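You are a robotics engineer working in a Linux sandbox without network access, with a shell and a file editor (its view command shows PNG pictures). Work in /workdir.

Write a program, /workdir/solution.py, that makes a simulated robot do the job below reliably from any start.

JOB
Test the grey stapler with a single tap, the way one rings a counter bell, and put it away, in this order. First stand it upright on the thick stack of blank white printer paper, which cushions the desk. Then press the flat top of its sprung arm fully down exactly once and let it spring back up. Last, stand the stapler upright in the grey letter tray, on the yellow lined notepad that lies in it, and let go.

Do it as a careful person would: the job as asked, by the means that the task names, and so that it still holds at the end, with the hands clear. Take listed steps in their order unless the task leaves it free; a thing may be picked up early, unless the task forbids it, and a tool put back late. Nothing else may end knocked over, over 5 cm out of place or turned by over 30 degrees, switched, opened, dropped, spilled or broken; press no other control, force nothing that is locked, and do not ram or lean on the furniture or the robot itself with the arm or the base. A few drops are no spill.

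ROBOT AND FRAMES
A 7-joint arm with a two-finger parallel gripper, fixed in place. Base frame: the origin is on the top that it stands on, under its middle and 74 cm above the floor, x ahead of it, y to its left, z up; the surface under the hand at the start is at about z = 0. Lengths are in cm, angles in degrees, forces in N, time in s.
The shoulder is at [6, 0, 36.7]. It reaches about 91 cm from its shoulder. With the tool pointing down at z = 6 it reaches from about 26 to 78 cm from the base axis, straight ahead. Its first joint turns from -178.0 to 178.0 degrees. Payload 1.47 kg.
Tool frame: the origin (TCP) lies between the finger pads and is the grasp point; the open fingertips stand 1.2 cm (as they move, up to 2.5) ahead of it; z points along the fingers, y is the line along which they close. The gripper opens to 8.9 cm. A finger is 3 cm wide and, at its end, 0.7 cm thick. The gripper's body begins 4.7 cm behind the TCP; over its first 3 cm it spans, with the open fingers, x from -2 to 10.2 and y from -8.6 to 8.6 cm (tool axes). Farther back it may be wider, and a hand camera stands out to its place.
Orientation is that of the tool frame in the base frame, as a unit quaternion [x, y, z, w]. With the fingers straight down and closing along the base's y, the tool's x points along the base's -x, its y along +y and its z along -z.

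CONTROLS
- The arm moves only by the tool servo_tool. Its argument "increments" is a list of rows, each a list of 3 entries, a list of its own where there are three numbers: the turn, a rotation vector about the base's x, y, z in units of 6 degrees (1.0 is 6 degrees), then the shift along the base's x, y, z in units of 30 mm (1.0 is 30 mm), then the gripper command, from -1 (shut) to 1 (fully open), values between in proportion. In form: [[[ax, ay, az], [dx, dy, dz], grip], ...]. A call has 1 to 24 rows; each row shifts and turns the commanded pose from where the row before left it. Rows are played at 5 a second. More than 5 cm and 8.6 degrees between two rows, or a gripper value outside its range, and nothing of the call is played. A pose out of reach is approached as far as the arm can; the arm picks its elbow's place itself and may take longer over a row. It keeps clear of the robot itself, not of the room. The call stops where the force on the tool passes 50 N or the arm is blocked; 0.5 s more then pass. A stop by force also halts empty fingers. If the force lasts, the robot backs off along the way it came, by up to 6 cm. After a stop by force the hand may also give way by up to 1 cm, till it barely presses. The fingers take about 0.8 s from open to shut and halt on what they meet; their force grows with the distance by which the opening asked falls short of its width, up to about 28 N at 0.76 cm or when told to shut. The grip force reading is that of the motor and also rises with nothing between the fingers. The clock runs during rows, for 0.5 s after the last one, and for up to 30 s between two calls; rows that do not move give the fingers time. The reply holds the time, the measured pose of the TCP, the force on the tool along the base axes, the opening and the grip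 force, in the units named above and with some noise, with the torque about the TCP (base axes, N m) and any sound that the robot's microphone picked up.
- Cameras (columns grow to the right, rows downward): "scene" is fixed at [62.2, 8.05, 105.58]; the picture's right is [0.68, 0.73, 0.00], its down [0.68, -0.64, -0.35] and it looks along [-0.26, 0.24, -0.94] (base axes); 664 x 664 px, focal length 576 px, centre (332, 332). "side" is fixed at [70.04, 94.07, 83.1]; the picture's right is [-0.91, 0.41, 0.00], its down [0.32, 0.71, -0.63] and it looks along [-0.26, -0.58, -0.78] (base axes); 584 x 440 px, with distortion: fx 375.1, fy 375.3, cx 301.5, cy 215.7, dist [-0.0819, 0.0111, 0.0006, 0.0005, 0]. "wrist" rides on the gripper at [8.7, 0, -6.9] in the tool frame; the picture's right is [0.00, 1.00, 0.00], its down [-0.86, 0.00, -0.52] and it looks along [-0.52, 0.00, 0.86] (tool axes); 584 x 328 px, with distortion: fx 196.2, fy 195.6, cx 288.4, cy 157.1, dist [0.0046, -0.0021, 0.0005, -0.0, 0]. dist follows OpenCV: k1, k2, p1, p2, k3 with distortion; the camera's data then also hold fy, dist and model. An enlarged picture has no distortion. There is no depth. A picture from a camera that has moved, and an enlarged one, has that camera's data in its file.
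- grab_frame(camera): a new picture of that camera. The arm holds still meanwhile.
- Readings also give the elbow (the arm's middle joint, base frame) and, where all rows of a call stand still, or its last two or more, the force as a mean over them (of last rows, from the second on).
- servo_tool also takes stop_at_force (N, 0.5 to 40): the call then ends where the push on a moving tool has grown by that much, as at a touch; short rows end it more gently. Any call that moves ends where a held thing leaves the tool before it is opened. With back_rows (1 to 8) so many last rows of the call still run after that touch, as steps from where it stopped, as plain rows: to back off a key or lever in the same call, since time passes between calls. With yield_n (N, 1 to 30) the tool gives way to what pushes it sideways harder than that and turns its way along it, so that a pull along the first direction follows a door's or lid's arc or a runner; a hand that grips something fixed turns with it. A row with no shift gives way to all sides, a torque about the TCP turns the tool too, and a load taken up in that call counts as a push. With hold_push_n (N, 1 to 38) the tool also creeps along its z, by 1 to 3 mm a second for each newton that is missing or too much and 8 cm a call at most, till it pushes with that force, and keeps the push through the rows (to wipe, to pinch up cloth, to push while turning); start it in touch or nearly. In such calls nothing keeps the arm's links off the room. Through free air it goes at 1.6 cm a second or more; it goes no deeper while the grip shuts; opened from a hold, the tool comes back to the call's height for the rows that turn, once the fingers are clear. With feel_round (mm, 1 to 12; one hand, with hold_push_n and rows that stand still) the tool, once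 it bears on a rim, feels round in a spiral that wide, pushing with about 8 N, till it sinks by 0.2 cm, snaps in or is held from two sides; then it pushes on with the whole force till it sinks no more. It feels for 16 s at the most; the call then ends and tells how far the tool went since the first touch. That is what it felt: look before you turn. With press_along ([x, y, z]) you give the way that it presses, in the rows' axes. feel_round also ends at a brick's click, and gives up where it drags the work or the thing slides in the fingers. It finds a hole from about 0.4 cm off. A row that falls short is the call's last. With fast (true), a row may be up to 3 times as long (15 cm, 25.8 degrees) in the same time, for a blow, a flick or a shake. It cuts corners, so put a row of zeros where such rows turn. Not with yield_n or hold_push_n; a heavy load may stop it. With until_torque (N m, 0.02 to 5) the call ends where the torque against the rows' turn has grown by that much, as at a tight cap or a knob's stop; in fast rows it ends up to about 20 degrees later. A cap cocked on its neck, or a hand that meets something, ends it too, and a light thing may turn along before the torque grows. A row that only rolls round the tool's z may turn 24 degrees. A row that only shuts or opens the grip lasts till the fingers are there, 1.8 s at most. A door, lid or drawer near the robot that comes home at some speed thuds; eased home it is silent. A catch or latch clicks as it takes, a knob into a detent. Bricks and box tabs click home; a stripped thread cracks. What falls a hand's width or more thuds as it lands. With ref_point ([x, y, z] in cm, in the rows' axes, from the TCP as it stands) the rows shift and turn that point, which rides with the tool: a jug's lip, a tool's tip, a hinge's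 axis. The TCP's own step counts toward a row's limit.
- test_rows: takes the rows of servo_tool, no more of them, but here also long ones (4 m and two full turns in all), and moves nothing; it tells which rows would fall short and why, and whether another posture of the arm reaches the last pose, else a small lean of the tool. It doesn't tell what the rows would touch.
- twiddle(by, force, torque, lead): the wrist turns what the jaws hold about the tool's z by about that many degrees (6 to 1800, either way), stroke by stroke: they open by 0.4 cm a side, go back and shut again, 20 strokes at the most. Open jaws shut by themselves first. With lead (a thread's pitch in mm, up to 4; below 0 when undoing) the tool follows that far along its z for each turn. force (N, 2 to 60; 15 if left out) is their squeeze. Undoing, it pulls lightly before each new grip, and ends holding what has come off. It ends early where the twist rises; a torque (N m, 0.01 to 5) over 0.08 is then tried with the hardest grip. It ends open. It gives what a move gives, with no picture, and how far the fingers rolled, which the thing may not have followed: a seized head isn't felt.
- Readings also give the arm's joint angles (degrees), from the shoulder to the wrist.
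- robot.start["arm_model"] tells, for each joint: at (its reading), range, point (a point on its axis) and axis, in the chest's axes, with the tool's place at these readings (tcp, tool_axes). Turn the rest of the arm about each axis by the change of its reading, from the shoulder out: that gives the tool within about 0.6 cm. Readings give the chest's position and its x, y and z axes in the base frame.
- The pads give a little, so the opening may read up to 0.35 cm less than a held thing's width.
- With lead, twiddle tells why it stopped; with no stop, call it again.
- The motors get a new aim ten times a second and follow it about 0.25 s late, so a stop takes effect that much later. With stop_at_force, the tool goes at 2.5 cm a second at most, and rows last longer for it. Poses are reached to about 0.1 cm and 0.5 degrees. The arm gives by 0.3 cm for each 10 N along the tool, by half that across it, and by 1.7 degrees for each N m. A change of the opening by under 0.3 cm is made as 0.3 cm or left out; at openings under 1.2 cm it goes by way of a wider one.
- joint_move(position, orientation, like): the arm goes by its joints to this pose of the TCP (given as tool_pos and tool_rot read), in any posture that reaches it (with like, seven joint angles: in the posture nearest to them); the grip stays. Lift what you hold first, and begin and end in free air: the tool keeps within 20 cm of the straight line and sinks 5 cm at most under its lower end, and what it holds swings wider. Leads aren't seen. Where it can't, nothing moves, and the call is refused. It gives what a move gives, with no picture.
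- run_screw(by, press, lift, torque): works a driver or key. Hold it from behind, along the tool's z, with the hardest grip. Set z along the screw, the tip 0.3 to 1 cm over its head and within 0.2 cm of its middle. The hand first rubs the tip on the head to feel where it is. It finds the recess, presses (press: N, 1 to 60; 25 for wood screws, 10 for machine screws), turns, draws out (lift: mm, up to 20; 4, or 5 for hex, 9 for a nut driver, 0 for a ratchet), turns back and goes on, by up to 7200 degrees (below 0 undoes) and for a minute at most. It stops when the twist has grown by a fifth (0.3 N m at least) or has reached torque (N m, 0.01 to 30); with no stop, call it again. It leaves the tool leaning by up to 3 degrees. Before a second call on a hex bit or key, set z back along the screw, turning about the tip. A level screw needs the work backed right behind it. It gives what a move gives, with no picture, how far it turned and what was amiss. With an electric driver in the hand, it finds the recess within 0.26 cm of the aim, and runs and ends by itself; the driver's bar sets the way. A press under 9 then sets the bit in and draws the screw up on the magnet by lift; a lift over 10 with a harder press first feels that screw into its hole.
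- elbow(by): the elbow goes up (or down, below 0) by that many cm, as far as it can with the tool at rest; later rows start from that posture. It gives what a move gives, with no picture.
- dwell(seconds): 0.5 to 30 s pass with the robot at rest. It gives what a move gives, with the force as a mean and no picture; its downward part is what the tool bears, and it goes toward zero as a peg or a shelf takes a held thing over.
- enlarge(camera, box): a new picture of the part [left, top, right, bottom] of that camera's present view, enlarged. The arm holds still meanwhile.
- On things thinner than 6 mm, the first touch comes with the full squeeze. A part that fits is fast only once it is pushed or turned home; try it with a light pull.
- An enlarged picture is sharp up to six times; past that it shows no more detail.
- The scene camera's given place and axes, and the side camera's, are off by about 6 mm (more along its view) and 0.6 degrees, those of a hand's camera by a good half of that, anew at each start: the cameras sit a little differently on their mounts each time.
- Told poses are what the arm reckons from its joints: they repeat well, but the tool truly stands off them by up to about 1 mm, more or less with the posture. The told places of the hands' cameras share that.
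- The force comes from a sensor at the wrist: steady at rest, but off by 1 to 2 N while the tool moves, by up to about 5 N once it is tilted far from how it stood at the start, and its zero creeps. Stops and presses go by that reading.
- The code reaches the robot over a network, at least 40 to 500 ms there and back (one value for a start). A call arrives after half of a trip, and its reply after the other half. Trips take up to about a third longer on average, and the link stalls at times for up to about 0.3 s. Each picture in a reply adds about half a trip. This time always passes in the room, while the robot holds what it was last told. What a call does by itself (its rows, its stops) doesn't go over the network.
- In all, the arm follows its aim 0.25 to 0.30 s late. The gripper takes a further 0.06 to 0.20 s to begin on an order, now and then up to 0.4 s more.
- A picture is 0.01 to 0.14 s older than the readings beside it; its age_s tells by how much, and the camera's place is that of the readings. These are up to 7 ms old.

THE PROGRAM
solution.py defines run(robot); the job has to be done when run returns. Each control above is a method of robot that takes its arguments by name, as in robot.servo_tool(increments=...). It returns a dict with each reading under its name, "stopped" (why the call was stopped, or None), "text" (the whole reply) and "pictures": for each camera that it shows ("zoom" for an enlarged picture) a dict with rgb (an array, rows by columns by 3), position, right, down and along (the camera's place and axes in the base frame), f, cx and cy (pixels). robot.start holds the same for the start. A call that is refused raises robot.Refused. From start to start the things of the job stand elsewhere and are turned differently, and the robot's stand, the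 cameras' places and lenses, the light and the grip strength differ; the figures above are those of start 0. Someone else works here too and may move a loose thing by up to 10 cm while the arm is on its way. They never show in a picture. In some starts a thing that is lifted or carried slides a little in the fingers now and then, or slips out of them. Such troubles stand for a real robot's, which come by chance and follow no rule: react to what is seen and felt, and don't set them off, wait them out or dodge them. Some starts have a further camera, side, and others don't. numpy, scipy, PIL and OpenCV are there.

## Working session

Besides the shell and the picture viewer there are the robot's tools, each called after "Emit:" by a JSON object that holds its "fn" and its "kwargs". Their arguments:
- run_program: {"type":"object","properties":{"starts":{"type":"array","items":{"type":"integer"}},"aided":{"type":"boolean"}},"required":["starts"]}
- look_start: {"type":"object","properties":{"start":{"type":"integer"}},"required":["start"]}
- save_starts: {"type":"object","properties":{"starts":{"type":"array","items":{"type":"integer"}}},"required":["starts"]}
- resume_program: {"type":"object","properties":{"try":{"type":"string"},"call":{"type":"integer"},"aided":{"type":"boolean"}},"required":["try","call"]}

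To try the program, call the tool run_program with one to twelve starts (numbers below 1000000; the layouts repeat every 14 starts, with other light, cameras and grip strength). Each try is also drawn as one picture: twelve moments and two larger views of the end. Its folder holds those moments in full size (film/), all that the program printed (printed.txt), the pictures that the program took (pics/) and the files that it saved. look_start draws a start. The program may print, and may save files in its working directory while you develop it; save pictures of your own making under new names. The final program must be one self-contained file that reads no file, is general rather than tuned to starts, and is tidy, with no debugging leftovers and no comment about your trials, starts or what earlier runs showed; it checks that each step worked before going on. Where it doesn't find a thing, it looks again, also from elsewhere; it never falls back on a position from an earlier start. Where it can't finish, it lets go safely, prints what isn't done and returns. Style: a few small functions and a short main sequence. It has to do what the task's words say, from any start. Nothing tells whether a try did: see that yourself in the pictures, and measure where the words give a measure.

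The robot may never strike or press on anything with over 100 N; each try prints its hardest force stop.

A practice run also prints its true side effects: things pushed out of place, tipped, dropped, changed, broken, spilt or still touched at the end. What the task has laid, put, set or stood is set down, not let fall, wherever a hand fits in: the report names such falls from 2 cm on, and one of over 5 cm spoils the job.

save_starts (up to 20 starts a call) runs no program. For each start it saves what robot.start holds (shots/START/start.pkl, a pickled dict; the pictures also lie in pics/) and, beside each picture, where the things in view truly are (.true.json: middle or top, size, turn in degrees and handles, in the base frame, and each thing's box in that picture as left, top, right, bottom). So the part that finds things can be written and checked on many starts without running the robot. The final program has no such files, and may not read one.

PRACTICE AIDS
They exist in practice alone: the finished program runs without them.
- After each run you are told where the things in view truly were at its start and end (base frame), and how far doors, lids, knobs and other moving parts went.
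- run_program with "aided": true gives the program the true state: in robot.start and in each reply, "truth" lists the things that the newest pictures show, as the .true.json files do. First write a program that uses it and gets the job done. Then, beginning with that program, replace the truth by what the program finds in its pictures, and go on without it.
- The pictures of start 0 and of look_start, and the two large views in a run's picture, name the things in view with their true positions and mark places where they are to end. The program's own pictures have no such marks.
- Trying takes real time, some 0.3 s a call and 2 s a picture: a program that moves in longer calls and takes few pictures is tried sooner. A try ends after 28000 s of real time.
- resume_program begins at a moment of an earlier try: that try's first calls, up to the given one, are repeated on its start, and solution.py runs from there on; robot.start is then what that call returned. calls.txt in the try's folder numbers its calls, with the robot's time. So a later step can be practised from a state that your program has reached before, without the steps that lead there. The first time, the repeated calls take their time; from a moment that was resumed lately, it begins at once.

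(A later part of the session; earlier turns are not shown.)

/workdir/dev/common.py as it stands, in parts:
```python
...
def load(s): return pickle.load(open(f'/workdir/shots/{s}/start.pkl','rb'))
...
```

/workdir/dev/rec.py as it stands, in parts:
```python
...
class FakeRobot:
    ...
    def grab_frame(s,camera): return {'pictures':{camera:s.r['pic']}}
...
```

```bash
cd /workdir; cat > /tmp/sheet.py <<'E'
import glob,json,re,numpy as np,cv2
rows=[]
for d in sorted(glob.glob('runs/03[34]_start*')):
    L=[l.split() for l in open(d+'/calls.txt')]
    pics=[p for p in sorted(glob.glob(d+'/pics/*.png')) if '/000_' not in p]
    t=0;seq=[];k=0
    for n,tt,_,c in [l[:4] for l in L]:
        dt=float(tt)-t;t=float(tt)
        seq.append((int(n),c,dt,pics[k] if c=='grab_frame' else None)); k+=c=='grab_frame'
    assert k==len(pics)
    taps=[i for i in range(4,len(seq)-4) if [s[1][0] for s in seq[i-4:i+4]]==list('gssgsssg') and 3<seq[i][2]<4.4 and seq[i-2][2]<1.5 and seq[i+1][2]<1.6]
    print(d[-3:],'tap calls',[seq[i][0] for i in taps])
    i=taps[0]
    ims=[cv2.resize(cv2.imread(p),(292,164),interpolation=cv2.INTER_AREA) for p in (seq[i-6][3],seq[i+3][3],seq[-1][3])]
    im=np.hstack(ims); cv2.putText(im,d[-3:],(4,20),0,.7,(0,0,255),2); rows.append(im)
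cv2.imwrite('/tmp/check_all.png',np.hstack([np.vstack(rows[:7]),np.vstack(rows[7:])]))
E
python3 /tmp/sheet.py
```

```text
100 tap calls []Traceback (most recent call last):
  File "/tmp/sheet.py", line 13, in <module>
    i=taps[0]
      ~~~~^^^
IndexError: list index out of range
```

```bash
cd /workdir; sed -i "s/\[s\[1\]\[0\] for s in seq\[i-4:i+4\]\]==list('gssgsssg')/[s[1][0] for s in seq[i-4:i+5]]==list('gssgssssg')/; s/seq\[i+3\]\[3\]/seq[i+4][3]/" /tmp/sheet.py; python3 /tmp/sheet.py
```

```text
100 tap calls [49]
101 tap calls [44]
102 tap calls [46]
103 tap calls [44]
104 tap calls [44]
105 tap calls [55]
106 tap calls [53]
107 tap calls [47]
108 tap calls [44]
109 tap calls [44]
110 tap calls [53]
111 tap calls [46]
112 tap calls [44]
113 tap calls [43]
```

View /tmp/check_all.png

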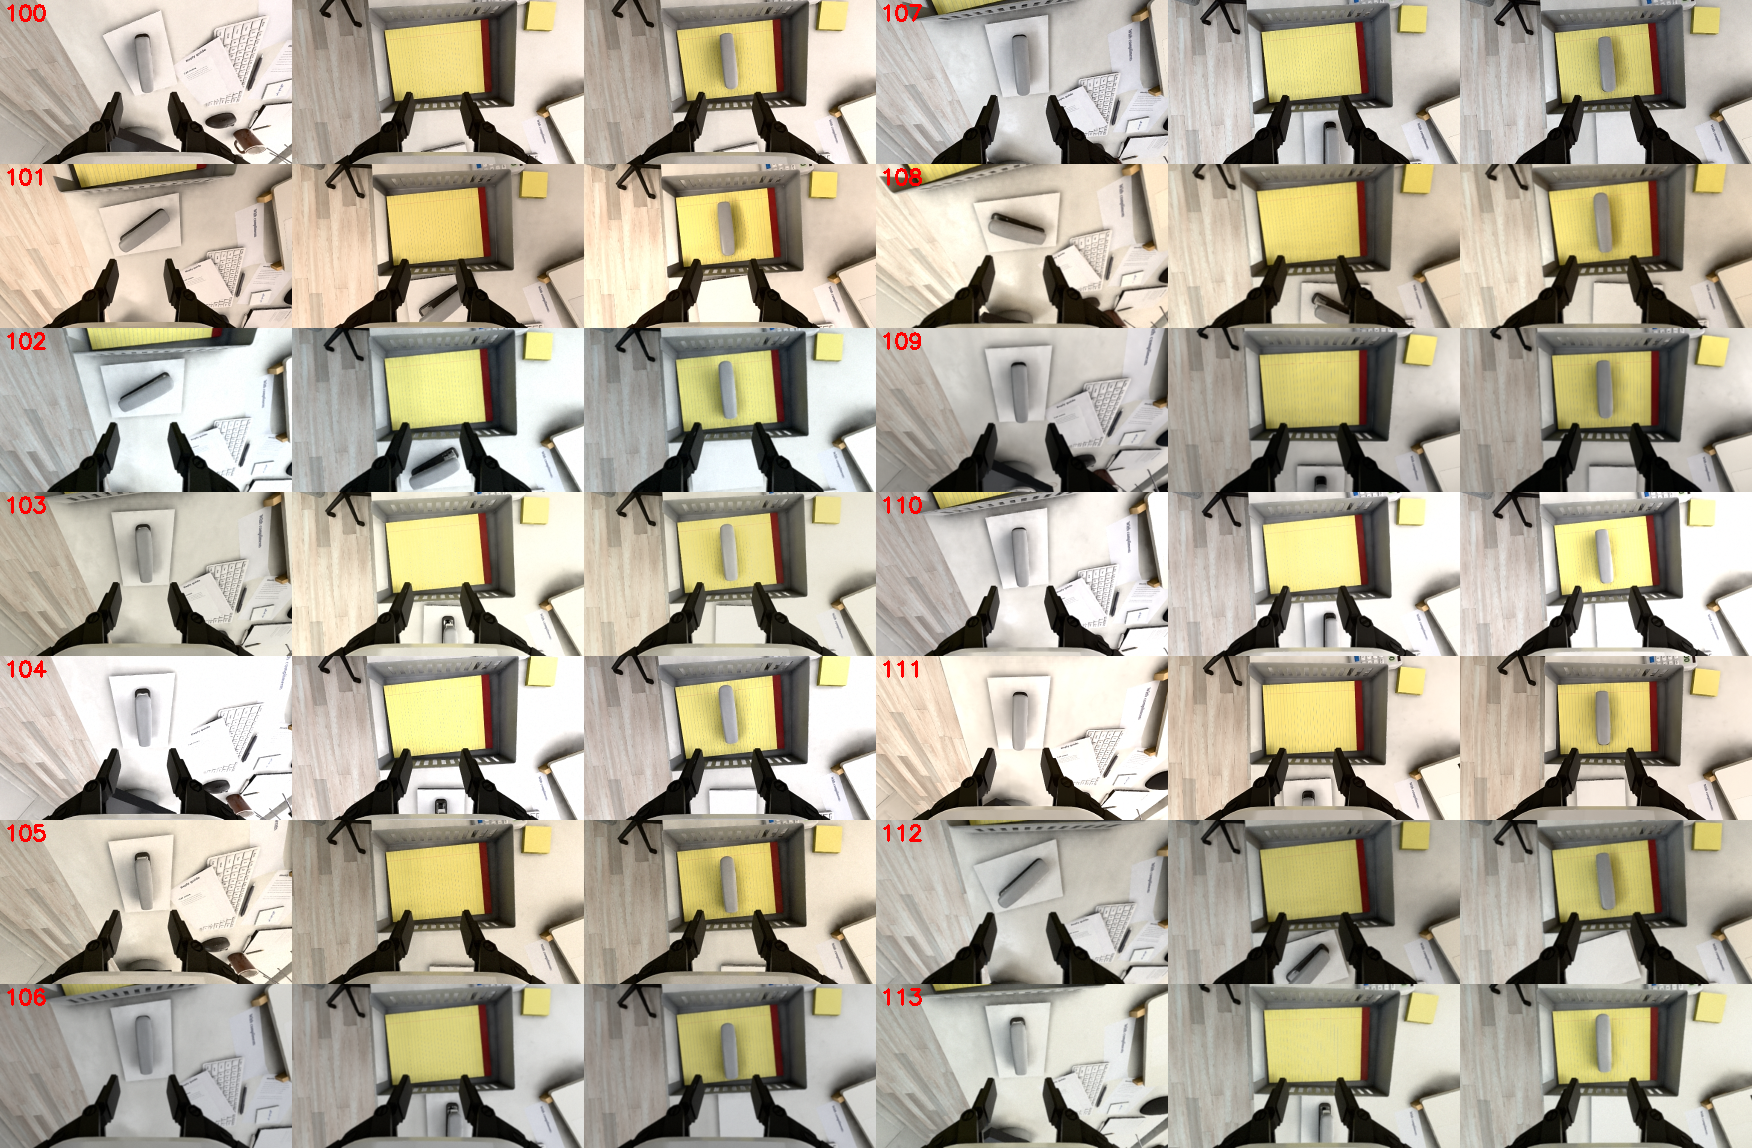

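```bash
cd /workdir; cp solution.py dev/solution_final.py; md5sum solution.py; cat > solution.py <<'E'
import numpy as np
def run(robot):
    s = robot.start
    print("stopped:", s.get("stopped"), "| heard:", s.get("heard"), "| pos", s["tool_pos"], "| gap", s["finger_gap"])
    if s.get("pictures", {}).get("wrist") is not None and "truth" in s and not s.get("heard"):
        things = s["truth"]
        print(str(things)[:600])
E
cat runs/034_start113/calls.txt | sed -n 40,46p
```

```text
1c681ec69d8edaa12d99486d96ef509c  solution.py
40 57.4 s servo_tool
41 58.4 s servo_tool
42 58.7 s grab_frame
43 62.4 s servo_tool
44 63.6 s servo_tool
45 65.4 s servo_tool
46 67.5 s servo_tool
```

Emit:
{"fn": "resume_program", "kwargs": {"try": "034_start113", "call": 43}}

```text
start 113: the program ran to its end; ended at 63 s after 0 calls; force stops 0; side effects: none; picture: runs/035_start113/film.png
truly, at the start (base frame, cm): stapler middle [24.5, 29.6, 1.6], turned -54.0 degrees; printer paper stack middle [43.8, 33.9, 0.6], turned -45.0 degrees; stapler arm middle [24.6, 29.5, 4.1], turned to -0.0 degrees (shut 0.0, open 9.0); letter tray top [60.1, 53.0, 0.4], turned -135.0 degrees
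truly, at the end (base frame, cm): stapler middle [44.0, 34.3, 2.8], turned -133.0 degrees; printer paper stack middle [43.8, 34.0, 0.6], turned -45.0 degrees; stapler arm middle [43.9, 34.2, 5.3], turned to -0.0 degrees (shut 0.0, open 9.0); letter tray top [60.1, 53.0, 0.4], turned -135.0 degrees; letter tray middle [60.1, 53.0, 3.3], turned -135.0 degrees; notepad middle [59.4, 53.8, 0.8], turned -132.0 degrees; control key middle [50.3, 14.8, 0.6], slid to -0.0 (shut 0.0, open 0.1); function key middle [49.0, 13.2, 0.6], slid to -0.0 (shut 0.0, open 0.1); left shift key middle [51.2, 12.9, 0.7], slid to -0.0 (shut 0.0, open 0.1); caps lock key middle [53.0, 12.0, 0.8], slid to -0.0 (shut 0.0, open 0.1); letter z key middle [49.2, 10.5, 0.7], slid to -0.0 (shut 0.0, open 0.1); tab key middle [54.6, 11.0, 0.9], slid to -0.0 (shut 0.0, open 0.1); letter a key middle [51.3, 10.0, 0.8], slid to -0.0 (shut 0.0, open 0.1); grave key middle [56.3, 10.1, 1.0], slid to -0.0 (shut 0.0, open 0.1); letter q key middle [53.1, 9.1, 0.9], slid to -0.0 (shut 0.0, open 0.1); letter s key middle [50.1, 8.5, 0.8], slid to -0.0 (shut 0.0, open 0.1)
truly, parts that move: stapler arm turns from 0 (shut) to 9 (open) degrees: -0 at the start, -0 to -0 on the way, -0 at the end; control key slides from 0 (shut) to 1 (open) mm: -0 at the start, -0 to -0 on the way, -0 at the end; left shift key slides from 0 (shut) to 1 (open) mm: -0 at the start, -0 to -0 on the way, -0 at the end; function key slides from 0 (shut) to 1 (open) mm: -0 at the start, -0 to -0 on the way, -0 at the end; caps lock key slides from 0 (shut) to 1 (open) mm: -0 at the start, -0 to -0 on the way, -0 at the end; tab key slides from 0 (shut) to 1 (open) mm: -0 at the start, -0 to -0 on the way, -0 at the end; grave key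 slides from 0 (shut) to 1 (open) mm: -0 at the start, -0 to -0 on the way, -0 at the end; letter z key slides from 0 (shut) to 1 (open) mm: -0 at the start, -0 to -0 on the way, -0 at the end
stopped: None | heard: thud | pos [46.28, 36.69, 12.47] | gap 0.0
```

```bash
cd /workdir; cat > solution.py <<'E'
import numpy as np
def run(robot):
    s = robot.start
    print("tap reply:", [l for l in s["text"].split("\n") if any(w in l for w in ("touch", "heard", "thud", "stop"))])
    st = [t for t in robot.grab_frame(camera="wrist")["truth"] if t.get("name") == "stapler"]
    print(str(st)[:300])
E
grep -n "truth" dev/harness.py | head; python3 - <<'E'
import json,glob
f=sorted(glob.glob('/workdir/shots/0/pics/*wrist*.true.json'))
print(f, str(json.load(open(f[0])))[:700] if f else '')
E
```

```text
13:def _truth():
27:    def __init__(s, r): s.r = r; s.start = r.start; s.Refused = r.Refused; s.n = 0; s.st = {a: b for a, b in r.start.items() if a not in ("pictures", "truth")}
31:            _last.update({x["name"]: x for x in t.get("truth", [])})
37:                                  truth={a: b for a, b in _last.items() if a in ("stapler", "stapler arm", "printer paper stack", "letter tray", "notepad")}))
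40:                s.st = {a: b for a, b in t.items() if a not in ("pictures", "truth")}
42:                print(s.n, who, t["time"], np.round(t["tool_pos"], 1).tolist(), f"h{e[0]:.0f} l{-e[1]:.0f} r{wrap(e[2]-180):.0f}", "F", t["contact_force"], "g", t["finger_gap"], _truth(),
['/workdir/shots/0/pics/000_wrist.true.json'] {'time_s': 0.0, 'things': [{'name': 'stapler', 'centre': [33.6, 22.4, 1.6], 'size': [15.0, 3.8, 3.2], 'yaw': 55.0, 'tilt': 0, 'foot_top_z': [0.0, 3.2], 'box': [169, 120, 236, 162]}, {'name': 'printer paper stack', 'centre': [46.8, 39.2, 0.6], 'size': [14.9, 21.1, 1.2], 'yaw': -120.0, 'tilt': 0, 'foot_top_z': [0.0, 1.2], 'box': [237, 144, 329, 225]}, {'name': 'stapler arm', 'centre': [33.7, 22.5, 4.1], 'handles': [[31.3, 19.1, 5.6]], 'moves': 'turns', 'axis': [0.82, -0.57, 0.0], 'pivot': [37.0, 27.2, 2.4], 'now': -0.0, 'shut_open': [0.0, 9.0], 'box': [159, 129, 232, 171]}, {'name': 'letter tray', 'top': [67.2, 53.0, 0.4], 'size': [24.0, 33.0], 'yaw': -135.0}]}
```

```bash
cd /workdir; cat > solution.py <<'E'
import numpy as np
def run(robot):
    s = robot.start
    print("the try's tap: heard", s.get("heard"), "| z after backing off", s["tool_pos"][2])
    things = {t["name"]: t for t in robot.grab_frame(camera="wrist")["truth"]}
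    a = np.radians(things["stapler"]["yaw"])
    stroke = np.array([0.3 * np.cos(a), 0.3 * np.sin(a), -1])
    row = lambda v: [[0, 0, 0], [float(x) / 3 for x in v], -1]
    robot.servo_tool(increments=[row(0.8 * stroke)] * 2)
    r = robot.servo_tool(increments=[row(0.5 * stroke)] * 8, stop_at_force=10)
    arm = {t["name"]: t for t in robot.grab_frame(camera="wrist")["truth"]}["stapler arm"]
    print("same stroke, held down: heard", r.get("heard"), "| z", r["tool_pos"][2], "| force", r["contact_force"], "| arm", arm["now"])
E
```

```text
(no output)
```

Emit:
{"fn": "resume_program", "kwargs": {"try": "034_start113", "call": 43, "aided": true}}

```text
start 113: the program ran to its end; ended at 67 s after 4 calls; force stops 0; side effects: stapler arm is still touched; picture: runs/036_start113/film.png
truly, at the start (base frame, cm): stapler middle [24.5, 29.6, 1.6], turned -54.0 degrees; printer paper stack middle [43.8, 33.9, 0.6], turned -45.0 degrees; stapler arm middle [24.6, 29.5, 4.1], turned to -0.0 degrees (shut 0.0, open 9.0); letter tray top [60.1, 53.0, 0.4], turned -135.0 degrees
truly, at the end (base frame, cm): stapler middle [44.0, 34.3, 2.8], turned -133.0 degrees; printer paper stack middle [43.8, 33.9, 0.6], turned -45.0 degrees; stapler arm middle [44.0, 34.3, 4.6], turned to 7.2 degrees (shut 0.0, open 9.0); letter tray top [60.1, 53.0, 0.4], turned -135.0 degrees; control key middle [50.3, 14.8, 0.6], slid to -0.0 (shut 0.0, open 0.1); letter tray middle [60.1, 53.0, 3.3], turned -135.0 degrees; notepad middle [59.4, 53.8, 0.8], turned -132.0 degrees; function key middle [49.0, 13.2, 0.6], slid to -0.0 (shut 0.0, open 0.1); left shift key middle [51.2, 12.9, 0.7], slid to -0.0 (shut 0.0, open 0.1); caps lock key middle [53.0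, 12.0, 0.8], slid to -0.0 (shut 0.0, open 0.1); letter z key middle [49.2, 10.5, 0.7], slid to -0.0 (shut 0.0, open 0.1); tab key middle [54.6, 11.0, 0.9], slid to -0.0 (shut 0.0, open 0.1); letter a key middle [51.3, 10.0, 0.8], slid to -0.0 (shut 0.0, open 0.1); letter s key middle [50.1, 8.5, 0.8], slid to -0.0 (shut 0.0, open 0.1); letter q key middle [53.1, 9.1, 0.9], slid to -0.0 (shut 0.0, open 0.1); grave key middle [56.3, 10.1, 1.0], slid to -0.0 (shut 0.0, open 0.1)
truly, parts that move: stapler arm turns from 0 (shut) to 9 (open) degrees: -0 at the start, -0 to 7.2 on the way, 7.2 at the end; control key slides from 0 (shut) to 1 (open) mm: -0 at the start, -0 to -0 on the way, -0 at the end; function key slides from 0 (shut) to 1 (open) mm: -0 at the start, -0 to -0 on the way, -0 at the end; left shift key slides from 0 (shut) to 1 (open) mm: -0 at the start, -0 to -0 on the way, -0 at the end; caps lock key slides from 0 (shut) to 1 (open) mm: -0 at the start, -0 to -0 on the way, -0 at the end; letter z key slides from 0 (shut) to 1 (open) mm: -0 at the start, -0 to -0 on the way, -0 at the end; tab key slides from 0 (shut) to 1 (open) mm: -0 at the start, -0 to -0 on the way, -0 at the end; letter a key slides from 0 (shut) to 1 (open) mm: -0 at the start, -0 to -0 on the way, -0 at the end
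the try's tap: heard thud | z after backing off 12.47
same stroke, held down: heard thud | z 8.5 | force [-1.1, 0.6, 5.0] | arm 7.2
```

```bash
cd /workdir; grep -l "arm [5-9]\." runs/*/log.txt runs/*/printed.txt 2>/dev/null | head -40; grep -h "arm [5-9]\." runs/00*/log.txt runs/00*/printed.txt runs/01[0-5]*/log.txt 2>/dev/null | cut -c1-260 | head -30
```

```text
runs/036_start113/printed.txt
```

```bash
cd /workdir; ls runs | tr '\n' ' ' | cut -c1-3000; echo; sed -n 1,60p dev/harness.py; grep -n -i "thud" runs/00[0-9]*/printed.txt runs/00[0-9]*/log.txt 2>/dev/null | cut -c1-300 | head -20
```

```text
002_start0 003_start0 004_start0 005_start1 005_start2 005_start7 005_start8 008_start1 009_start1 009_start3 009_start4 010_start1 010_start3 010_start4 011_start2 011_start3 012_start2 012_start3 012_start5 012_start6 012_start7 013_start14 013_start22 013_start23 013_start24 013_start25 013_start26 013_start27 014_start28 014_start29 014_start30 014_start31 014_start32 014_start33 014_start34 014_start35 014_start36 014_start37 014_start38 014_start39 015_start34 015_start36 015_start38 016_start50 016_start51 016_start52 017_start50 017_start51 017_start52 018_start38 019_start46 019_start52 019_start56 020_start40 020_start41 020_start42 020_start43 020_start44 020_start45 020_start47 020_start48 020_start49 020_start53 020_start54 020_start55 021_start43 021_start47 021_start48 021_start54 022_start43 022_start47 022_start54 023_start43 024_start57 024_start58 024_start63 024_start64 025_start64 026_start59 026_start60 026_start61 026_start62 027_start60 028_start60 029_start65 029_start66 029_start67 029_start68 029_start69 030_start40 031_start70 031_start71 031_start72 031_start73 031_start74 031_start75 031_start76 031_start77 031_start78 031_start79 032_start86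 032_start91 033_start100 033_start101 033_start102 033_start103 033_start104 033_start105 033_start106 034_start107 034_start108 034_start109 034_start110 034_start111 034_start112 034_start113 035_start113 036_start113 



# ---- development harness ----
import pickle, sys, traceback
_log = open("log.txt", "w"); _recs = []; _last = {}
def _fmt(x):
    if isinstance(x, Pose):
        e = Rotation.from_matrix(x.rot).as_euler("ZYX", degrees=True)
        return f"<{np.round(x.pos,1).tolist()} {np.round(e).astype(int).tolist()} {x.score:.2f}>"
    return str(x)
def note(*a):
    print("  #", *map(_fmt, a), file=_log, flush=True)
def _truth():
    q = _last.get("stapler"); p = _last.get("printer paper stack")
    return (f"S{q['centre']} y{q['yaw']:.0f} t{q['tilt']} arm {_last.get('stapler arm',{}).get('now')}" if q else "") + (f" P{p['centre'][:2]}" if p else "") + (f" N{_last['notepad']['centre'][:2]}" if "notepad" in _last else "")
def true_pose(T=None):
    T = T or _last; q = T.get("stapler"); a = T.get("stapler arm")
    if not q or not a: return None
    y = -np.array(a["axis"], float); y /= np.linalg.norm(y)
    d = np.array(a["handles"][0]) - a["pivot"]; d -= y * (d @ y); d /= np.linalg.norm(d)
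    if np.cross(d, y) @ (np.array(a["centre"]) - q["centre"]) < 0: y = -y
    R = np.c_[d, y, np.cross(d, y)] @ turned(0, 17.7 - a["now"])
    return Pose(np.array(q["centre"]) - 1.6 * R[:, 2], R, 0)
def true_held(hand):
    p = true_pose(); return p and in_hand(hand, p)
class _Spy:
    def __init__(s, r): s.r = r; s.start = r.start; s.Refused = r.Refused; s.n = 0; s.st = {a: b for a, b in r.start.items() if a not in ("pictures", "truth")}
    def __getattr__(s, name):
        def call(**k):
            t = getattr(s.r, name)(**k); s.n += 1
            _last.update({x["name"]: x for x in t.get("truth", [])})
            f = sys._getframe(1); who = []
            while f and f.f_code.co_name not in ("run", "_run"): who.append(f.f_code.co_name); f = f.f_back
            who = ">".join(w for w in who[::-1] if w not in ("play", "stand_on", "<listcomp>"))
            if name == "grab_frame":
                _recs.append(dict(n=s.n, who=who, cam=k["camera"], mount=_hand[0].mount and tuple(_hand[0].mount), pic=t["pictures"][k["camera"]], st=s.st,
                                  truth={a: b for a, b in _last.items() if a in ("stapler", "stapler arm", "printer paper stack", "letter tray", "notepad")}))
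                print(s.n, who, k["camera"], file=_log, flush=True)
            elif "tool_pos" in t:
                s.st = {a: b for a, b in t.items() if a not in ("pictures", "truth")}
                e = Rotation.from_quat(t["tool_rot"]).as_euler("ZYX", degrees=True)
                print(s.n, who, t["time"], np.round(t["tool_pos"], 1).tolist(), f"h{e[0]:.0f} l{-e[1]:.0f} r{wrap(e[2]-180):.0f}", "F", t["contact_force"], "g", t["finger_gap"], _truth(),
                      "J", np.round(t["joint angles"]).astype(int).tolist(), (t["stopped"] or "")[:70], t.get("heard", ""), file=_log, flush=True)
            return t
        return call
_hand = []
_init = Hand.__init__
def _init2(self, robot): _hand.append(self); _init(self, robot)
Hand.__init__ = _init2
_spot = spot_thing
def spot_thing(view, desk, thing, *a, **k):
    r = _spot(view, desk, thing, *a, **k); note("spot", NAMES[thing], r); return r
_run = run
def run(robot):
    try: _run(_Spy(robot))
    except Exception:
        traceback.print_exc(file=_log); _log.flush(); raise
    finally:
        for r in _recs: r["pic"] = dict(r["pic"], rgb=cv2.imencode(".png", r["pic"]["rgb"])[1])
        pickle.dump(_recs, open("recs.pkl", "wb"))
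runs/004_start0/printed.txt:45:press 44.6 [43.29, 41.49, 8.11] F [-2.7, 0.2, 6.2] T [0.0, -0.01, -0.01] gap 0.0 21.1 [60.6, 39.2, -13.3, 106.6, 14.1, 35.7, 68.7] None [('mean force', [-2.89, 0.17, 6.39]), ('heard', 'thud')]
runs/005_start1/printed.txt:17:tap 28.6 [47.44, 37.6, 12.47] err None F [-0.3, -0.1, -0.5] gap 0.0 20.5 S [44.2, 34.3, 2.8] -135.0 tilt 0 rel [-4.6  0.   9.7] arm -0.0 P [43.8, 34.0, 0.6] [ 44  33  -2 107   2  40  -4]  thud
runs/005_start2/printed.txt:18:tap 37.1 [31.55, 16.83, 12.63] err None F [-0.4, 0.1, 0.1] gap 0.0 13.7 S [34.9, 20.1, 2.8] 44.0 tilt 0 rel [4.7 0.1 9.8] arm -0.0 P [36.9, 22.1, 0.6] [-78  11 106 161 -27  24   8]  thud
runs/005_start7/printed.txt:16:tap 35.8 [58.36, -6.95, 12.52] err None F [-0.6, 0.1, -0.4] gap 0.0 21.1 S [53.7, -6.9, 2.8] -180.0 tilt 0 rel [-4.7 -0.   9.7] arm -0.0 P [53.7, -6.9, 0.6] [-23  29  16 115 -13  37   2]  thud
runs/005_start8/printed.txt:16:tap 31.3 [57.76, 40.89, 12.51] err None F [-0.3, -0.3, -0.1] gap 0.0 22.6 S [54.4, 37.6, 2.8] -135.0 tilt 0 rel [-4.7 -0.   9.7] arm -0.0 P [54.4, 37.5, 0.6] [ 68  63 -49  72  48  65 -29]  thud
```

```bash
cd /workdir; sed -n 25,70p runs/004_start0/printed.txt | cut -c1-260; cat runs/004_start0/solution.py | tail -40
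```

```text
set 25.2 [46.75, 39.17, 5.41] F [0.1, -0.1, -1.8] T [0.0, 0.06, 0.01] gap 3.51 27.3 [56.2, 44.0, -13.1, 103.6, 16.0, 34.3, 63.4] stopped in row 17: the force on the tool changed by as much as was asked; the commanded pose now lies on the row's line, as far alo
dw 26.3 [46.78, 39.19, 5.42] F [0.0, -0.1, -2.0] T [0.03, 0.01, 0.0] gap 3.51 27.2 [56.3, 44.0, -13.1, 103.6, 15.9, 34.2, 63.4] None [('mean force', [0.07, 0.0, -1.95])]
    {'centre': [46.8, 39.3, 2.8], 'yaw': -30.0, 'tilt': 1} -0.0
open 27.8 [46.76, 39.16, 5.4] F [0.0, -0.2, 0.2] T [0.03, 0.0, 0.01] gap 8.84 0.0 [56.2, 43.9, -13.0, 103.8, 16.0, 33.9, 63.4] None []
up 29.1 [46.81, 39.15, 13.17] F [-0.1, 0.0, 0.2] T [-0.02, 0.01, 0.0] gap 8.84 0.1 [58.0, 34.4, -15.7, 104.9, 12.8, 42.5, 65.5] None []
up 30.4 [46.83, 39.16, 13.2] F [0.0, 0.1, 0.2] T [-0.02, 0.01, 0.0] gap 0.0 21.7 [58.0, 34.4, -15.7, 104.8, 12.8, 42.6, 65.5] None []
    {'centre': [46.8, 39.3, 2.8], 'yaw': -30.0, 'tilt': 0} -0.0
[43.4 41.3  6.8]
over 31.6 [43.39, 41.38, 9.99] F [0.2, -0.1, 0.3] T [0.01, 0.03, -0.01] gap 0.0 22.3 [61.2, 36.9, -14.2, 106.9, 13.4, 37.9, 69.0] None []
press 33.0 [43.39, 41.38, 9.78] F [0.1, 0.0, 0.6] T [0.0, 0.03, 0.01] gap 0.0 21.7 [61.1, 37.1, -14.0, 106.9, 13.6, 37.7, 69.0] None [('mean force', [0.12, 0.04, 0.34])]
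    {'centre': [46.8, 39.3, 2.8], 'yaw': -30.0, 'tilt': 0} -0.0
press 34.5 [43.37, 41.38, 9.49] F [0.0, 0.1, 0.5] T [-0.02, 0.0, 0.01] gap 0.0 21.7 [61.0, 37.5, -13.9, 106.9, 13.7, 37.4, 68.9] None [('mean force', [0.22, 0.0, 0.29])]
press 36.0 [43.36, 41.4, 9.36] F [-0.6, 0.6, 1.9] T [-0.02, 0.03, 0.01] gap 0.0 21.9 [61.0, 37.6, -13.9, 106.9, 13.7, 37.2, 68.9] None [('mean force', [-0.74, 0.34, 1.94])]
press 37.4 [43.39, 41.39, 9.1] F [-1.1, 0.5, 2.9] T [0.01, 0.04, 0.0] gap 0.0 21.3 [60.8, 37.9, -13.7, 106.8, 13.8, 36.9, 68.8] None [('mean force', [-1.17, 0.5, 2.86])]
    {'centre': [46.8, 39.3, 2.8], 'yaw': -30.0, 'tilt': 0} 2.4
press 38.9 [43.36, 41.4, 8.89] F [-2.0, 0.5, 3.8] T [-0.02, -0.01, 0.0] gap 0.0 22.1 [60.8, 38.2, -13.6, 106.7, 13.9, 36.7, 68.7] None [('mean force', [-1.93, 0.34, 3.82])]
press 40.3 [43.35, 41.44, 8.64] F [-1.8, -0.6, 4.4] T [0.02, 0.02, -0.02] gap 0.0 21.3 [60.8, 38.6, -13.6, 106.6, 13.9, 36.5, 68.8] None [('mean force', [-2.03, -0.29, 4.21])]
press 41.7 [43.38, 41.44, 8.49] F [-2.6, -0.1, 5.0] T [-0.01, 0.03, -0.02] gap 0.0 21.8 [60.7, 38.8, -13.4, 106.6, 14.0, 36.3, 68.7] None [('mean force', [-2.85, -0.08, 5.05])]
    {'centre': [46.9, 39.3, 2.8], 'yaw': -30.0, 'tilt': 0} 6.6
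press 43.2 [43.34, 41.48, 8.3] F [-2.4, 0.2, 5.4] T [0.02, -0.01, -0.01] gap 0.0 21.3 [60.7, 39.0, -13.4, 106.7, 14.0, 35.9, 68.7] None [('mean force', [-2.45, 0.25, 5.39])]
press 44.6 [43.29, 41.49, 8.11] F [-2.7, 0.2, 6.2] T [0.0, -0.01, -0.01] gap 0.0 21.1 [60.6, 39.2, -13.3, 106.6, 14.1, 35.7, 68.7] None [('mean force', [-2.89, 0.17, 6.39]), ('heard', 'thud')]
press 46.2 [43.33, 41.51, 8.09] F [-5.2, -1.1, 11.7] T [-0.12, -0.04, -0.05] gap 0.0 21.7 [60.7, 39.3, -13.3, 106.6, 14.1, 35.7, 68.8] None [('mean force', [-5.31, -1.43, 11.87])]
    {'centre': [46.9, 39.3, 2.8], 'yaw': -30.0, 'tilt': 0} 9.0
press 47.7 [43.39, 41.53, 8.08] F [-5.8, -3.0, 15.4] T [-0.2, -0.07, -0.09] gap 0.0 22.3 [60.8, 39.4, -13.5, 106.4, 14.0, 35.7, 69.0] None [('mean force', [-6.13, -3.39, 15.85])]
press 49.1 [43.44, 41.58, 8.07] F [-6.7, -4.0, 20.6] T [-0.23, -0.07, -0.12] gap 0.0 22.3 [60.9, 39.5, -13.5, 106.4, 13.9, 35.5, 69.1] None [('mean force', [-7.18, -4.33, 20.75])]
press 50.5 [43.55, 41.66, 8.05] F [-6.8, -4.0, 23.3] T [-0.26, -0.12, -0.12] gap 0.0 21.5 [60.9, 39.6, -13.6, 106.3, 13.9, 35.3, 69.1] None [('mean force', [-7.43, -4.52, 23.6])]
    {'centre': [47.1, 39.4, 2.8], 'yaw': -31.0, 'tilt': 0} 9.0
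time: 50.5
tool_pos: [43.55, 41.66, 8.05]
tool_rot: [0.966, -0.26, 0.007, -0.001]
contact_force: [-6.8, -4.0, 23.3]
mean force: [-7.43, -4.52, 23.6]
ft_torque: [-0.26, -0.12, -0.12]
finger_gap: 0.0
finger_force: 21.5
joint angles: [60.9, 39.6, -13.6, 106.3, 13.9, 35.3, 69.1]
elbow: [18.1, 19.2, 56.0]
joints allow a turn about the tool's z of: [130.0, -290.0]
chest position: [-0.0, -0.02, 36.71]
chest axes: [[1.0, 0.0, 0.0003], [0.0, 1.0, 0.0003], [-0.0003, -0.0003, 1.0]]
    {'centre': [47.1, 39.4, 2.8], 'yaw': -31.0, 'tilt': 0} 9.0
over 52.0 [43.16, 40.94, 15.5] F [0.4, 0.2, 0.0] T [-0.03, 0.06, 0.0] gap 0.0 21.9 [61.4, 29.7, -15.1, 107.7, 11.5, 44.4, 69.9] None []
    {'centre': [47.2, 39.4, 2.8], 'yaw': -31.0, 'tilt': 0} -0.0
over 53.9 [43.48, 41.32, 28.8] F [-0.1, 0.4, 0.2] T [-0.06, -0.01, 0.02] gap 8.88 0.1 [62.2, 19.5, -16.6, 99.2, 6.2, 62.4, 73.4] None []
tray 56.7 [59.98, 47.21, 16.16] F [0.0, 0.2, -0.2] T [-0.03, 0.02, -0.04] gap 8.88 0.2 [40.2, 44.1, 0.8, 94.0, -5.1, 11.8, 5.7] None []
    {'centre': [47.2, 39.4, 2.8], 'yaw': -31.0, 'tilt': 0} -0.0
        print('   ',{k:T['stapler'][k] for k in ('centre','yaw','tilt')} if 'stapler' in T else None,T.get('stapler arm',{}).get('now'));return T
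def run(robot):
    a=A(robot);st=robot.start
    T={t['name']:t for t in st['truth']}
    c=np.array(T['stapler']['centre'])*[1,1,0];yaw=T['stapler']['yaw']
    Z=np.array([0,0,1.])
    a.go(c+Z*20,frame(yaw),1,tag='hover')
    a.tr('wrist')
    a.go(c+Z*4.2,frame(yaw),1,tag='down',stop_at_force=4)
    a.tr('wrist')
    a.go(None,None,-1,tag='shut')
    a.st=robot.dwell(seconds=.5);a.show('dw');print(a.st['text'])
    a.tr('wrist')
    a.go(c+Z*9,frame(yaw),-1,tag='lift')
    a.st=robot.dwell(seconds=.5);a.show('dw')
    a.tr('wrist')
    p=np.array(T['printer paper stack']['centre'])*[1,1,0]+Z*1.2
    yaw=-30
    a.go(p+Z*7,frame(yaw),-1,tag='carry')
    a.tr()
    a.go(p+Z*3,frame(yaw),-1,step=.2,tag='set',stop_at_force=2)
    a.st=robot.dwell(seconds=.5);a.show('dw')
    a.tr()
    a.go(None,None,1,tag='open')
    a.go(p+Z*12,None,1,tag='up')
    a.go(p+Z*12,None,-1,tag='up')
    T=a.tr()
    h=np.array(T['stapler arm']['handles'][0]);print(h)
    a.go(h+Z*3.2,frame(yaw),-1,tag='over')
    for i in range(13):
        a.st=robot.servo_tool(increments=[[[0,0,0],[0,0,-.25/3],-1]]+[[[0,0,0],[0,0,0],-1]]*3);a.show('press')
        if i%3==0: a.tr('side')
        if abs(a.st['contact_force'][2])>35: break
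    print(a.st['text'])
    a.tr('side')
    a.go(h+Z*10,frame(yaw),-1,tag='over')
    a.tr('side')
    a.go(h+Z*22,frame(yaw),1,tag='over')
    a.go([60,47,16],frame(40,30),1,tag='tray')
    a.tr('side');a.tr('scene');a.tr('wrist')
```

```bash
cd /workdir; cat > solution.py <<'E'
import numpy as np
def run(robot):
    s = robot.start
    print("the try's tap: heard", s.get("heard"), "| turned back at z", round(s["tool_pos"][2] - 4.5, 2))
    things = {t["name"]: t for t in robot.grab_frame(camera="wrist")["truth"]}
    a = np.radians(things["stapler"]["yaw"])
    stroke = np.array([0.3 * np.cos(a), 0.3 * np.sin(a), -1])
    row = lambda v: [[0, 0, 0], [float(x) / 3 for x in v], -1]
    robot.servo_tool(increments=[row((s["tool_pos"][2] - 10.4) / 2 * stroke)] * 2)
    r = robot.servo_tool(increments=[row(0.5 * stroke)] * 8 + [row(0 * stroke)], stop_at_force=10, back_rows=1)
    print("same stroke, kept at its turning point: heard", r.get("heard"), "| z", r["tool_pos"][2], "| force", r["contact_force"])
    robot.servo_tool(increments=[row(-1.5 * stroke)] * 3)
E
```

```text
(no output)
```

Emit:
{"fn": "resume_program", "kwargs": {"try": "034_start113", "call": 43, "aided": true}}

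```text
start 113: the program ran to its end; ended at 69 s after 4 calls; force stops 0; side effects: none; picture: runs/037_start113/film.png
truly, at the start (base frame, cm): stapler middle [24.5, 29.6, 1.6], turned -54.0 degrees; printer paper stack middle [43.8, 33.9, 0.6], turned -45.0 degrees; stapler arm middle [24.6, 29.5, 4.1], turned to -0.0 degrees (shut 0.0, open 9.0); letter tray top [60.1, 53.0, 0.4], turned -135.0 degrees
truly, at the end (base frame, cm): stapler middle [44.0, 34.3, 2.8], turned -133.0 degrees; printer paper stack middle [43.8, 33.9, 0.6], turned -45.0 degrees; stapler arm middle [43.9, 34.2, 5.3], turned to -0.0 degrees (shut 0.0, open 9.0); letter tray top [60.1, 53.0, 0.4], turned -135.0 degrees; letter tray middle [60.1, 53.0, 3.3], turned -135.0 degrees; notepad middle [59.4, 53.8, 0.8], turned -132.0 degrees; control key middle [50.3, 14.8, 0.6], slid to -0.0 (shut 0.0, open 0.1); function key middle [49.0, 13.2, 0.6], slid to -0.0 (shut 0.0, open 0.1); left shift key middle [51.2, 12.9, 0.7], slid to -0.0 (shut 0.0, open 0.1); caps lock key middle [53.0, 12.0, 0.8], slid to -0.0 (shut 0.0, open 0.1); letter z key middle [49.2, 10.5, 0.7], slid to -0.0 (shut 0.0, open 0.1); tab key middle [54.6, 11.0, 0.9], slid to -0.0 (shut 0.0, open 0.1); letter a key middle [51.3, 10.0, 0.8], slid to -0.0 (shut 0.0, open 0.1); grave key middle [56.3, 10.1, 1.0], slid to -0.0 (shut 0.0, open 0.1); letter q key middle [53.1, 9.1, 0.9], slid to -0.0 (shut 0.0, open 0.1); letter s key middle [50.1, 8.5, 0.8], slid to -0.0 (shut 0.0, open 0.1)
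truly, parts that move: stapler arm turns from 0 (shut) to 9 (open) degrees: -0 at the start, -0 to 6.1 on the way, -0 at the end; control key slides from 0 (shut) to 1 (open) mm: -0 at the start, -0 to -0 on the way, -0 at the end; function key slides from 0 (shut) to 1 (open) mm: -0 at the start, -0 to -0 on the way, -0 at the end; left shift key slides from 0 (shut) to 1 (open) mm: -0 at the start, -0 to -0 on the way, -0 at the end; caps lock key slides from 0 (shut) to 1 (open) mm: -0 at the start, -0 to -0 on the way, -0 at the end; letter z key slides from 0 (shut) to 1 (open) mm: -0 at the start, -0 to -0 on the way, -0 at the end; tab key slides from 0 (shut) to 1 (open) mm: -0 at the start, -0 to -0 on the way, -0 at the end; letter a key slides from 0 (shut) to 1 (open) mm: -0 at the start, -0 to -0 on the way, -0 at the end
the try's tap: heard thud | turned back at z 7.97
same stroke, kept at its turning point: heard thud | z 8.64 | force [0.8, 1.3, 5.2]
```

```bash
cd /workdir; cat > solution.py <<'E'
import numpy as np
def run(robot):
    s = robot.start
    things = {t["name"]: t for t in robot.grab_frame(camera="wrist")["truth"]}
    a = np.radians(things["stapler"]["yaw"])
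    stroke = np.array([0.3 * np.cos(a), 0.3 * np.sin(a), -1])
    row = lambda v: [[0, 0, 0], [float(x) / 3 for x in v], -1]
    home = np.array(s["tool_pos"]) + (s["tool_pos"][2] - 10.4) * stroke
    def go_home(r):
        return robot.servo_tool(increments=[row((home - r["tool_pos"]) / 3)] * 3)
    r = go_home(s)
    for z in (8.9, 8.5, 8.2, 8.0, 7.8):
        d = (10.4 - z) / 5
        r = robot.servo_tool(increments=[row(d * stroke)] * 5)
        arm = {t["name"]: t for t in robot.grab_frame(camera="wrist")["truth"]}["stapler arm"]["now"]
        print(f"aim {z} held: z", r["tool_pos"][2], "force", r["contact_force"][2], "arm", arm, "heard", r.get("heard"))
        r = go_home(r)
        r = robot.servo_tool(increments=[row(d * stroke)] * 5 + [row(0 * stroke)] * 2 + [row(-1.5 * stroke)] * 3)
        print(f"aim {z} down and up: heard", r.get("heard"))
        r = go_home(r)
E
```

```text
(no output)
```

Emit:
{"fn": "resume_program", "kwargs": {"try": "034_start113", "call": 43, "aided": true}}

```text
start 113: the program ran to its end; ended at 103 s after 27 calls; force stops 0; side effects: none; picture: runs/038_start113/film.png
truly, at the start (base frame, cm): stapler middle [24.5, 29.6, 1.6], turned -54.0 degrees; printer paper stack middle [43.8, 33.9, 0.6], turned -45.0 degrees; stapler arm middle [24.6, 29.5, 4.1], turned to -0.0 degrees (shut 0.0, open 9.0); letter tray top [60.1, 53.0, 0.4], turned -135.0 degrees
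truly, at the end (base frame, cm): stapler middle [43.7, 33.9, 2.8], turned -133.0 degrees; printer paper stack middle [43.5, 33.7, 0.6], turned -45.0 degrees; stapler arm middle [43.6, 33.8, 5.3], turned to -0.0 degrees (shut 0.0, open 9.0); letter tray top [60.1, 53.0, 0.4], turned -135.0 degrees; letter tray middle [60.1, 53.0, 3.3], turned -135.0 degrees; control key middle [50.3, 14.8, 0.6], slid to -0.0 (shut 0.0, open 0.1); notepad middle [59.4, 53.8, 0.8], turned -132.0 degrees; function key middle [49.0, 13.2, 0.6], slid to -0.0 (shut 0.0, open 0.1); left shift key middle [51.2, 12.9, 0.7], slid to -0.0 (shut 0.0, open 0.1); caps lock key middle [53.0, 12.0, 0.8], slid to -0.0 (shut 0.0, open 0.1); letter z key middle [49.2, 10.5, 0.7], slid to -0.0 (shut 0.0, open 0.1); tab key middle [54.6, 11.0, 0.9], slid to -0.0 (shut 0.0, open 0.1); letter a key middle [51.3, 10.0, 0.8], slid to -0.0 (shut 0.0, open 0.1); letter q key middle [53.1, 9.1, 0.9], slid to -0.0 (shut 0.0, open 0.1); letter s key middle [50.1, 8.5, 0.8], slid to -0.0 (shut 0.0, open 0.1); grave key middle [56.3, 10.1, 1.0], slid to -0.0 (shut 0.0, open 0.1)
truly, parts that move: stapler arm turns from 0 (shut) to 9 (open) degrees: -0 at the start, -0 to 8.4 on the way, -0 at the end; control key slides from 0 (shut) to 1 (open) mm: -0 at the start, -0 to -0 on the way, -0 at the end; function key slides from 0 (shut) to 1 (open) mm: -0 at the start, -0 to -0 on the way, -0 at the end; left shift key slides from 0 (shut) to 1 (open) mm: -0 at the start, -0 to -0 on the way, -0 at the end; caps lock key slides from 0 (shut) to 1 (open) mm: -0 at the start, -0 to -0 on the way, -0 at the end; letter z key slides from 0 (shut) to 1 (open) mm: -0 at the start, -0 to -0 on the way, -0 at the end; tab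 key slides from 0 (shut) to 1 (open) mm: -0 at the start, -0 to -0 on the way, -0 at the end; letter a key slides from 0 (shut) to 1 (open) mm: -0 at the start, -0 to -0 on the way, -0 at the end
aim 8.9 held: z 9.14 force 2.7 arm 2.7 heard None
aim 8.9 down and up: heard None
aim 8.5 held: z 8.86 force 5.1 arm 4.9 heard None
aim 8.5 down and up: heard None
aim 8.2 held: z 8.63 force 6.3 arm 6.6 heard None
aim 8.2 down and up: heard thud
aim 8.0 held: z 8.53 force 6.3 arm 7.1 heard None
aim 8.0 down and up: heard thud
aim 7.8 held: z 8.37 force 7.3 arm 8.4 heard None
aim 7.8 down and up: heard thud
```

```bash
cd /workdir; cat > solution.py <<'E'
import numpy as np
def run(robot):
    s = robot.start
    things = {t["name"]: t for t in robot.grab_frame(camera="wrist")["truth"]}
    a = np.radians(things["stapler"]["yaw"])
    stroke = np.array([0.3 * np.cos(a), 0.3 * np.sin(a), -1])
    row = lambda v: [[0, 0, 0], [float(x) / 3 for x in v], -1]
    home = np.array(s["tool_pos"])
    for limit in (10, 8, 7, 6, 5, 13, 16):
        r = robot.servo_tool(increments=[row(0.5 * stroke)] * 8 + [row(0 * stroke)], stop_at_force=limit, back_rows=1)
        print(f"limit {limit}: heard", r.get("heard"), "z", r["tool_pos"][2], "F", r["contact_force"], r["text"].split("\n")[0][:200] if limit == 10 else "")
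        r = robot.servo_tool(increments=[row(-0.5 * stroke)] * 3)
        r = robot.servo_tool(increments=[row((home - r["tool_pos"]) / 2)] * 2)
E
```

```text
(no output)
```

Emit:
{"fn": "resume_program", "kwargs": {"try": "034_start113", "call": 42, "aided": true}}

```text
start 113: the program ran to its end; ended at 98 s after 22 calls; force stops 0; side effects: none; picture: runs/039_start113/film.png
truly, at the start (base frame, cm): stapler middle [24.5, 29.6, 1.6], turned -54.0 degrees; printer paper stack middle [43.8, 33.9, 0.6], turned -45.0 degrees; stapler arm middle [24.6, 29.5, 4.1], turned to -0.0 degrees (shut 0.0, open 9.0); letter tray top [60.1, 53.0, 0.4], turned -135.0 degrees
truly, at the end (base frame, cm): stapler middle [43.8, 34.1, 2.8], turned -133.0 degrees; printer paper stack middle [43.6, 33.8, 0.6], turned -45.0 degrees; stapler arm middle [43.7, 33.9, 5.3], turned to -0.0 degrees (shut 0.0, open 9.0); letter tray top [60.1, 53.0, 0.4], turned -135.0 degrees; letter tray middle [60.1, 53.0, 3.3], turned -135.0 degrees; notepad middle [59.4, 53.8, 0.8], turned -132.0 degrees; control key middle [50.3, 14.8, 0.6], slid to -0.0 (shut 0.0, open 0.1); function key middle [49.0, 13.2, 0.6], slid to -0.0 (shut 0.0, open 0.1); left shift key middle [51.2, 12.9, 0.7], slid to -0.0 (shut 0.0, open 0.1); caps lock key middle [53.0, 12.0, 0.8], slid to -0.0 (shut 0.0, open 0.1); letter z key middle [49.2, 10.5, 0.7], slid to -0.0 (shut 0.0, open 0.1); tab key middle [54.6, 11.0, 0.9], slid to -0.0 (shut 0.0, open 0.1); letter a key middle [51.3, 10.0, 0.8], slid to -0.0 (shut 0.0, open 0.1); grave key middle [56.3, 10.1, 1.0], slid to -0.0 (shut 0.0, open 0.1); letter q key middle [53.1, 9.1, 0.9], slid to -0.0 (shut 0.0, open 0.1); letter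 s key middle [50.1, 8.5, 0.8], slid to -0.0 (shut 0.0, open 0.1)
truly, parts that move: stapler arm turns from 0 (shut) to 9 (open) degrees: -0 at the start, -0 to 7 on the way, -0 at the end; control key slides from 0 (shut) to 1 (open) mm: -0 at the start, -0 to -0 on the way, -0 at the end; left shift key slides from 0 (shut) to 1 (open) mm: -0 at the start, -0 to -0 on the way, -0 at the end; function key slides from 0 (shut) to 1 (open) mm: -0 at the start, -0 to -0 on the way, -0 at the end; caps lock key slides from 0 (shut) to 1 (open) mm: -0 at the start, -0 to -0 on the way, -0 at the end; tab key slides from 0 (shut) to 1 (open) mm: -0 at the start, -0 to -0 on the way, -0 at the end; grave key slides from 0 (shut) to 1 (open) mm: -0 at the start, -0 to -0 on the way, -0 at the end; letter z key slides from 0 (shut) to 1 (open) mm: -0 at the start, -0 to -0 on the way, -0 at the end
limit 10: heard thud z 8.49 F [0.9, 1.1, 5.0] time: 62.3
limit 8: heard thud z 8.6 F [0.6, 1.6, 4.6] 
limit 7: heard thud z 8.69 F [0.6, 0.5, 3.8] 
limit 6: heard None z 8.85 F [0.7, 1.1, 3.2] 
limit 5: heard None z 8.9 F [0.6, 0.6, 3.2] 
limit 13: heard thud z 8.56 F [1.2, 1.6, 4.6] 
limit 16: heard thud z 8.52 F [0.9, 1.4, 4.3]
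```

Emit:
{"fn": "resume_program", "kwargs": {"try": "034_start112", "call": 43, "aided": true}}

```text
start 112: the program ran to its end; ended at 105 s after 22 calls; force stops 0; side effects: none; picture: runs/040_start112/film.png
truly, at the start (base frame, cm): stapler middle [33.6, 22.4, 1.6], turned 55.0 degrees; printer paper stack middle [46.8, 39.2, 0.6], turned -120.0 degrees; stapler arm middle [33.7, 22.5, 4.1], turned to -0.0 degrees (shut 0.0, open 9.0); letter tray top [67.2, 53.0, 0.4], turned -135.0 degrees; booklet middle [47.8, 6.3, 0.7], its own corners [[38.5, -2.3, 0.3], [39.3, -2.5, 0.5], [44.0, 17.9, 0.1], [43.3, 18.1, 0.0]], 52% lying open; note sheet middle [47.4, 4.7, 0.9], its own corners [[38.6, -1.7, 0.3], [51.5, -5.4, 1.2], [56.3, 11.1, 1.2], [43.3, 14.8, 0.1]], 100% lying open; function key middle [56.1, 13.2, 0.6], slid to -0.0 (shut 0.0, open 0.1); letter x key middle [55.1, 9.0, 0.7], slid to -0.0 (shut 0.0, open 0.1); right arrow key middle [41.3, -4.5, 0.6], slid to -0.0 (shut 0.0, open 0.1); control key middle [57.4, 14.8, 0.6], slid to -0.0 (shut 0.0, open 0.1); letter z key middle [56.3, 10.5, 0.7], slid to -0.0 (shut 0.0, open 0.1); up arrow key middle [44.1, -4.1, 0.7], slid to -0.0 (shut 0.0, open 0.1); letter f key middle [54.7, 5.6, 0.8], slid to -0.0 (shut 0.0, open 0.1); left shift key middle [58.3, 12.9, 0.7], slid to -0.0 (shut 0.0, open 0.1); letter d key middle [55.9, 7.1, 0.8], slid to -0.0 (shut 0.0, open 0.1); right shift key middle [42.8, -5.8, 0.7], slid to -0.0 (shut 0.0, open 0.1)
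truly, at the end (base frame, cm): stapler middle [48.3, 39.7, 2.8], turned -5.0 degrees; printer paper stack middle [48.1, 39.7, 0.6], turned -121.0 degrees; stapler arm middle [48.4, 39.7, 5.3], turned to -0.0 degrees (shut 0.0, open 9.0); letter tray top [67.2, 53.0, 0.4], turned -135.0 degrees; notepad middle [66.5, 53.8, 0.8], turned -132.0 degrees; letter tray middle [67.2, 53.0, 3.3], turned -135.0 degrees; control key middle [57.4, 14.8, 0.6], slid to -0.0 (shut 0.0, open 0.1); function key middle [56.1, 13.2, 0.6], slid to -0.0 (shut 0.0, open 0.1); left shift key middle [58.3, 12.9, 0.7], slid to -0.0 (shut 0.0, open 0.1); letter z key middle [56.3, 10.5, 0.7], slid to -0.0 (shut 0.0, open 0.1); caps lock key middle [60.0, 12.0, 0.8], slid to -0.0 (shut 0.0, open 0.1); letter x key middle [55.1, 9.0, 0.7], slid to -0.0 (shut 0.0, open 0.1); letter a key middle [58.4, 10.0, 0.8], slid to -0.0 (shut 0.0, open 0.1); booklet middle [47.8, 6.3, 0.7], its own corners [[38.5, -2.3, 0.3], [39.3, -2.5, 0.5], [44.0, 17.9, 0.1], [43.3, 18.1, 0.0]], 52% lying open; tab key middle [61.6, 11.0, 0.9], slid to -0.0 (shut 0.0, open 0.1); letter s key middle [57.1, 8.5, 0.8], slid to -0.0 (shut 0.0, open 0.1)
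truly, parts that move: stapler arm turns from 0 (shut) to 9 (open) degrees: -0 at the start, -0 to 7.2 on the way, -0 at the end; function key slides from 0 (shut) to 1 (open) mm: -0 at the start, -0 to -0 on the way, -0 at the end; letter x key slides from 0 (shut) to 1 (open) mm: -0 at the start, -0 to -0 on the way, -0 at the end; right arrow key slides from 0 (shut) to 1 (open) mm: -0 at the start, -0 to -0 on the way, -0 at the end; control key slides from 0 (shut) to 1 (open) mm: -0 at the start, -0 to -0 on the way, -0 at the end; letter z key slides from 0 (shut) to 1 (open) mm: -0 at the start, -0 to -0 on the way, -0 at the end; up arrow key slides from 0 (shut) to 1 (open) mm: -0 at the start, -0 to -0 on the way, -0 at the end; letter f key slides from 0 (shut) to 1 (open) mm: -0 at the start, -0 to -0 on the way, -0 at the end
limit 10: heard thud z 8.52 F [0.7, -0.6, 4.6] time: 67.5
limit 8: heard thud z 8.57 F [1.3, 0.8, 4.1] 
limit 7: heard thud z 8.58 F [1.4, 0.8, 4.0] 
limit 6: heard thud z 8.75 F [0.8, 0.3, 3.9] 
limit 5: heard thud z 8.92 F [1.4, 0.6, 2.7] 
limit 13: heard thud z 8.55 F [1.3, 1.5, 3.9] 
limit 16: heard thud z 8.45 F [0.4, -0.4, 4.3]
```

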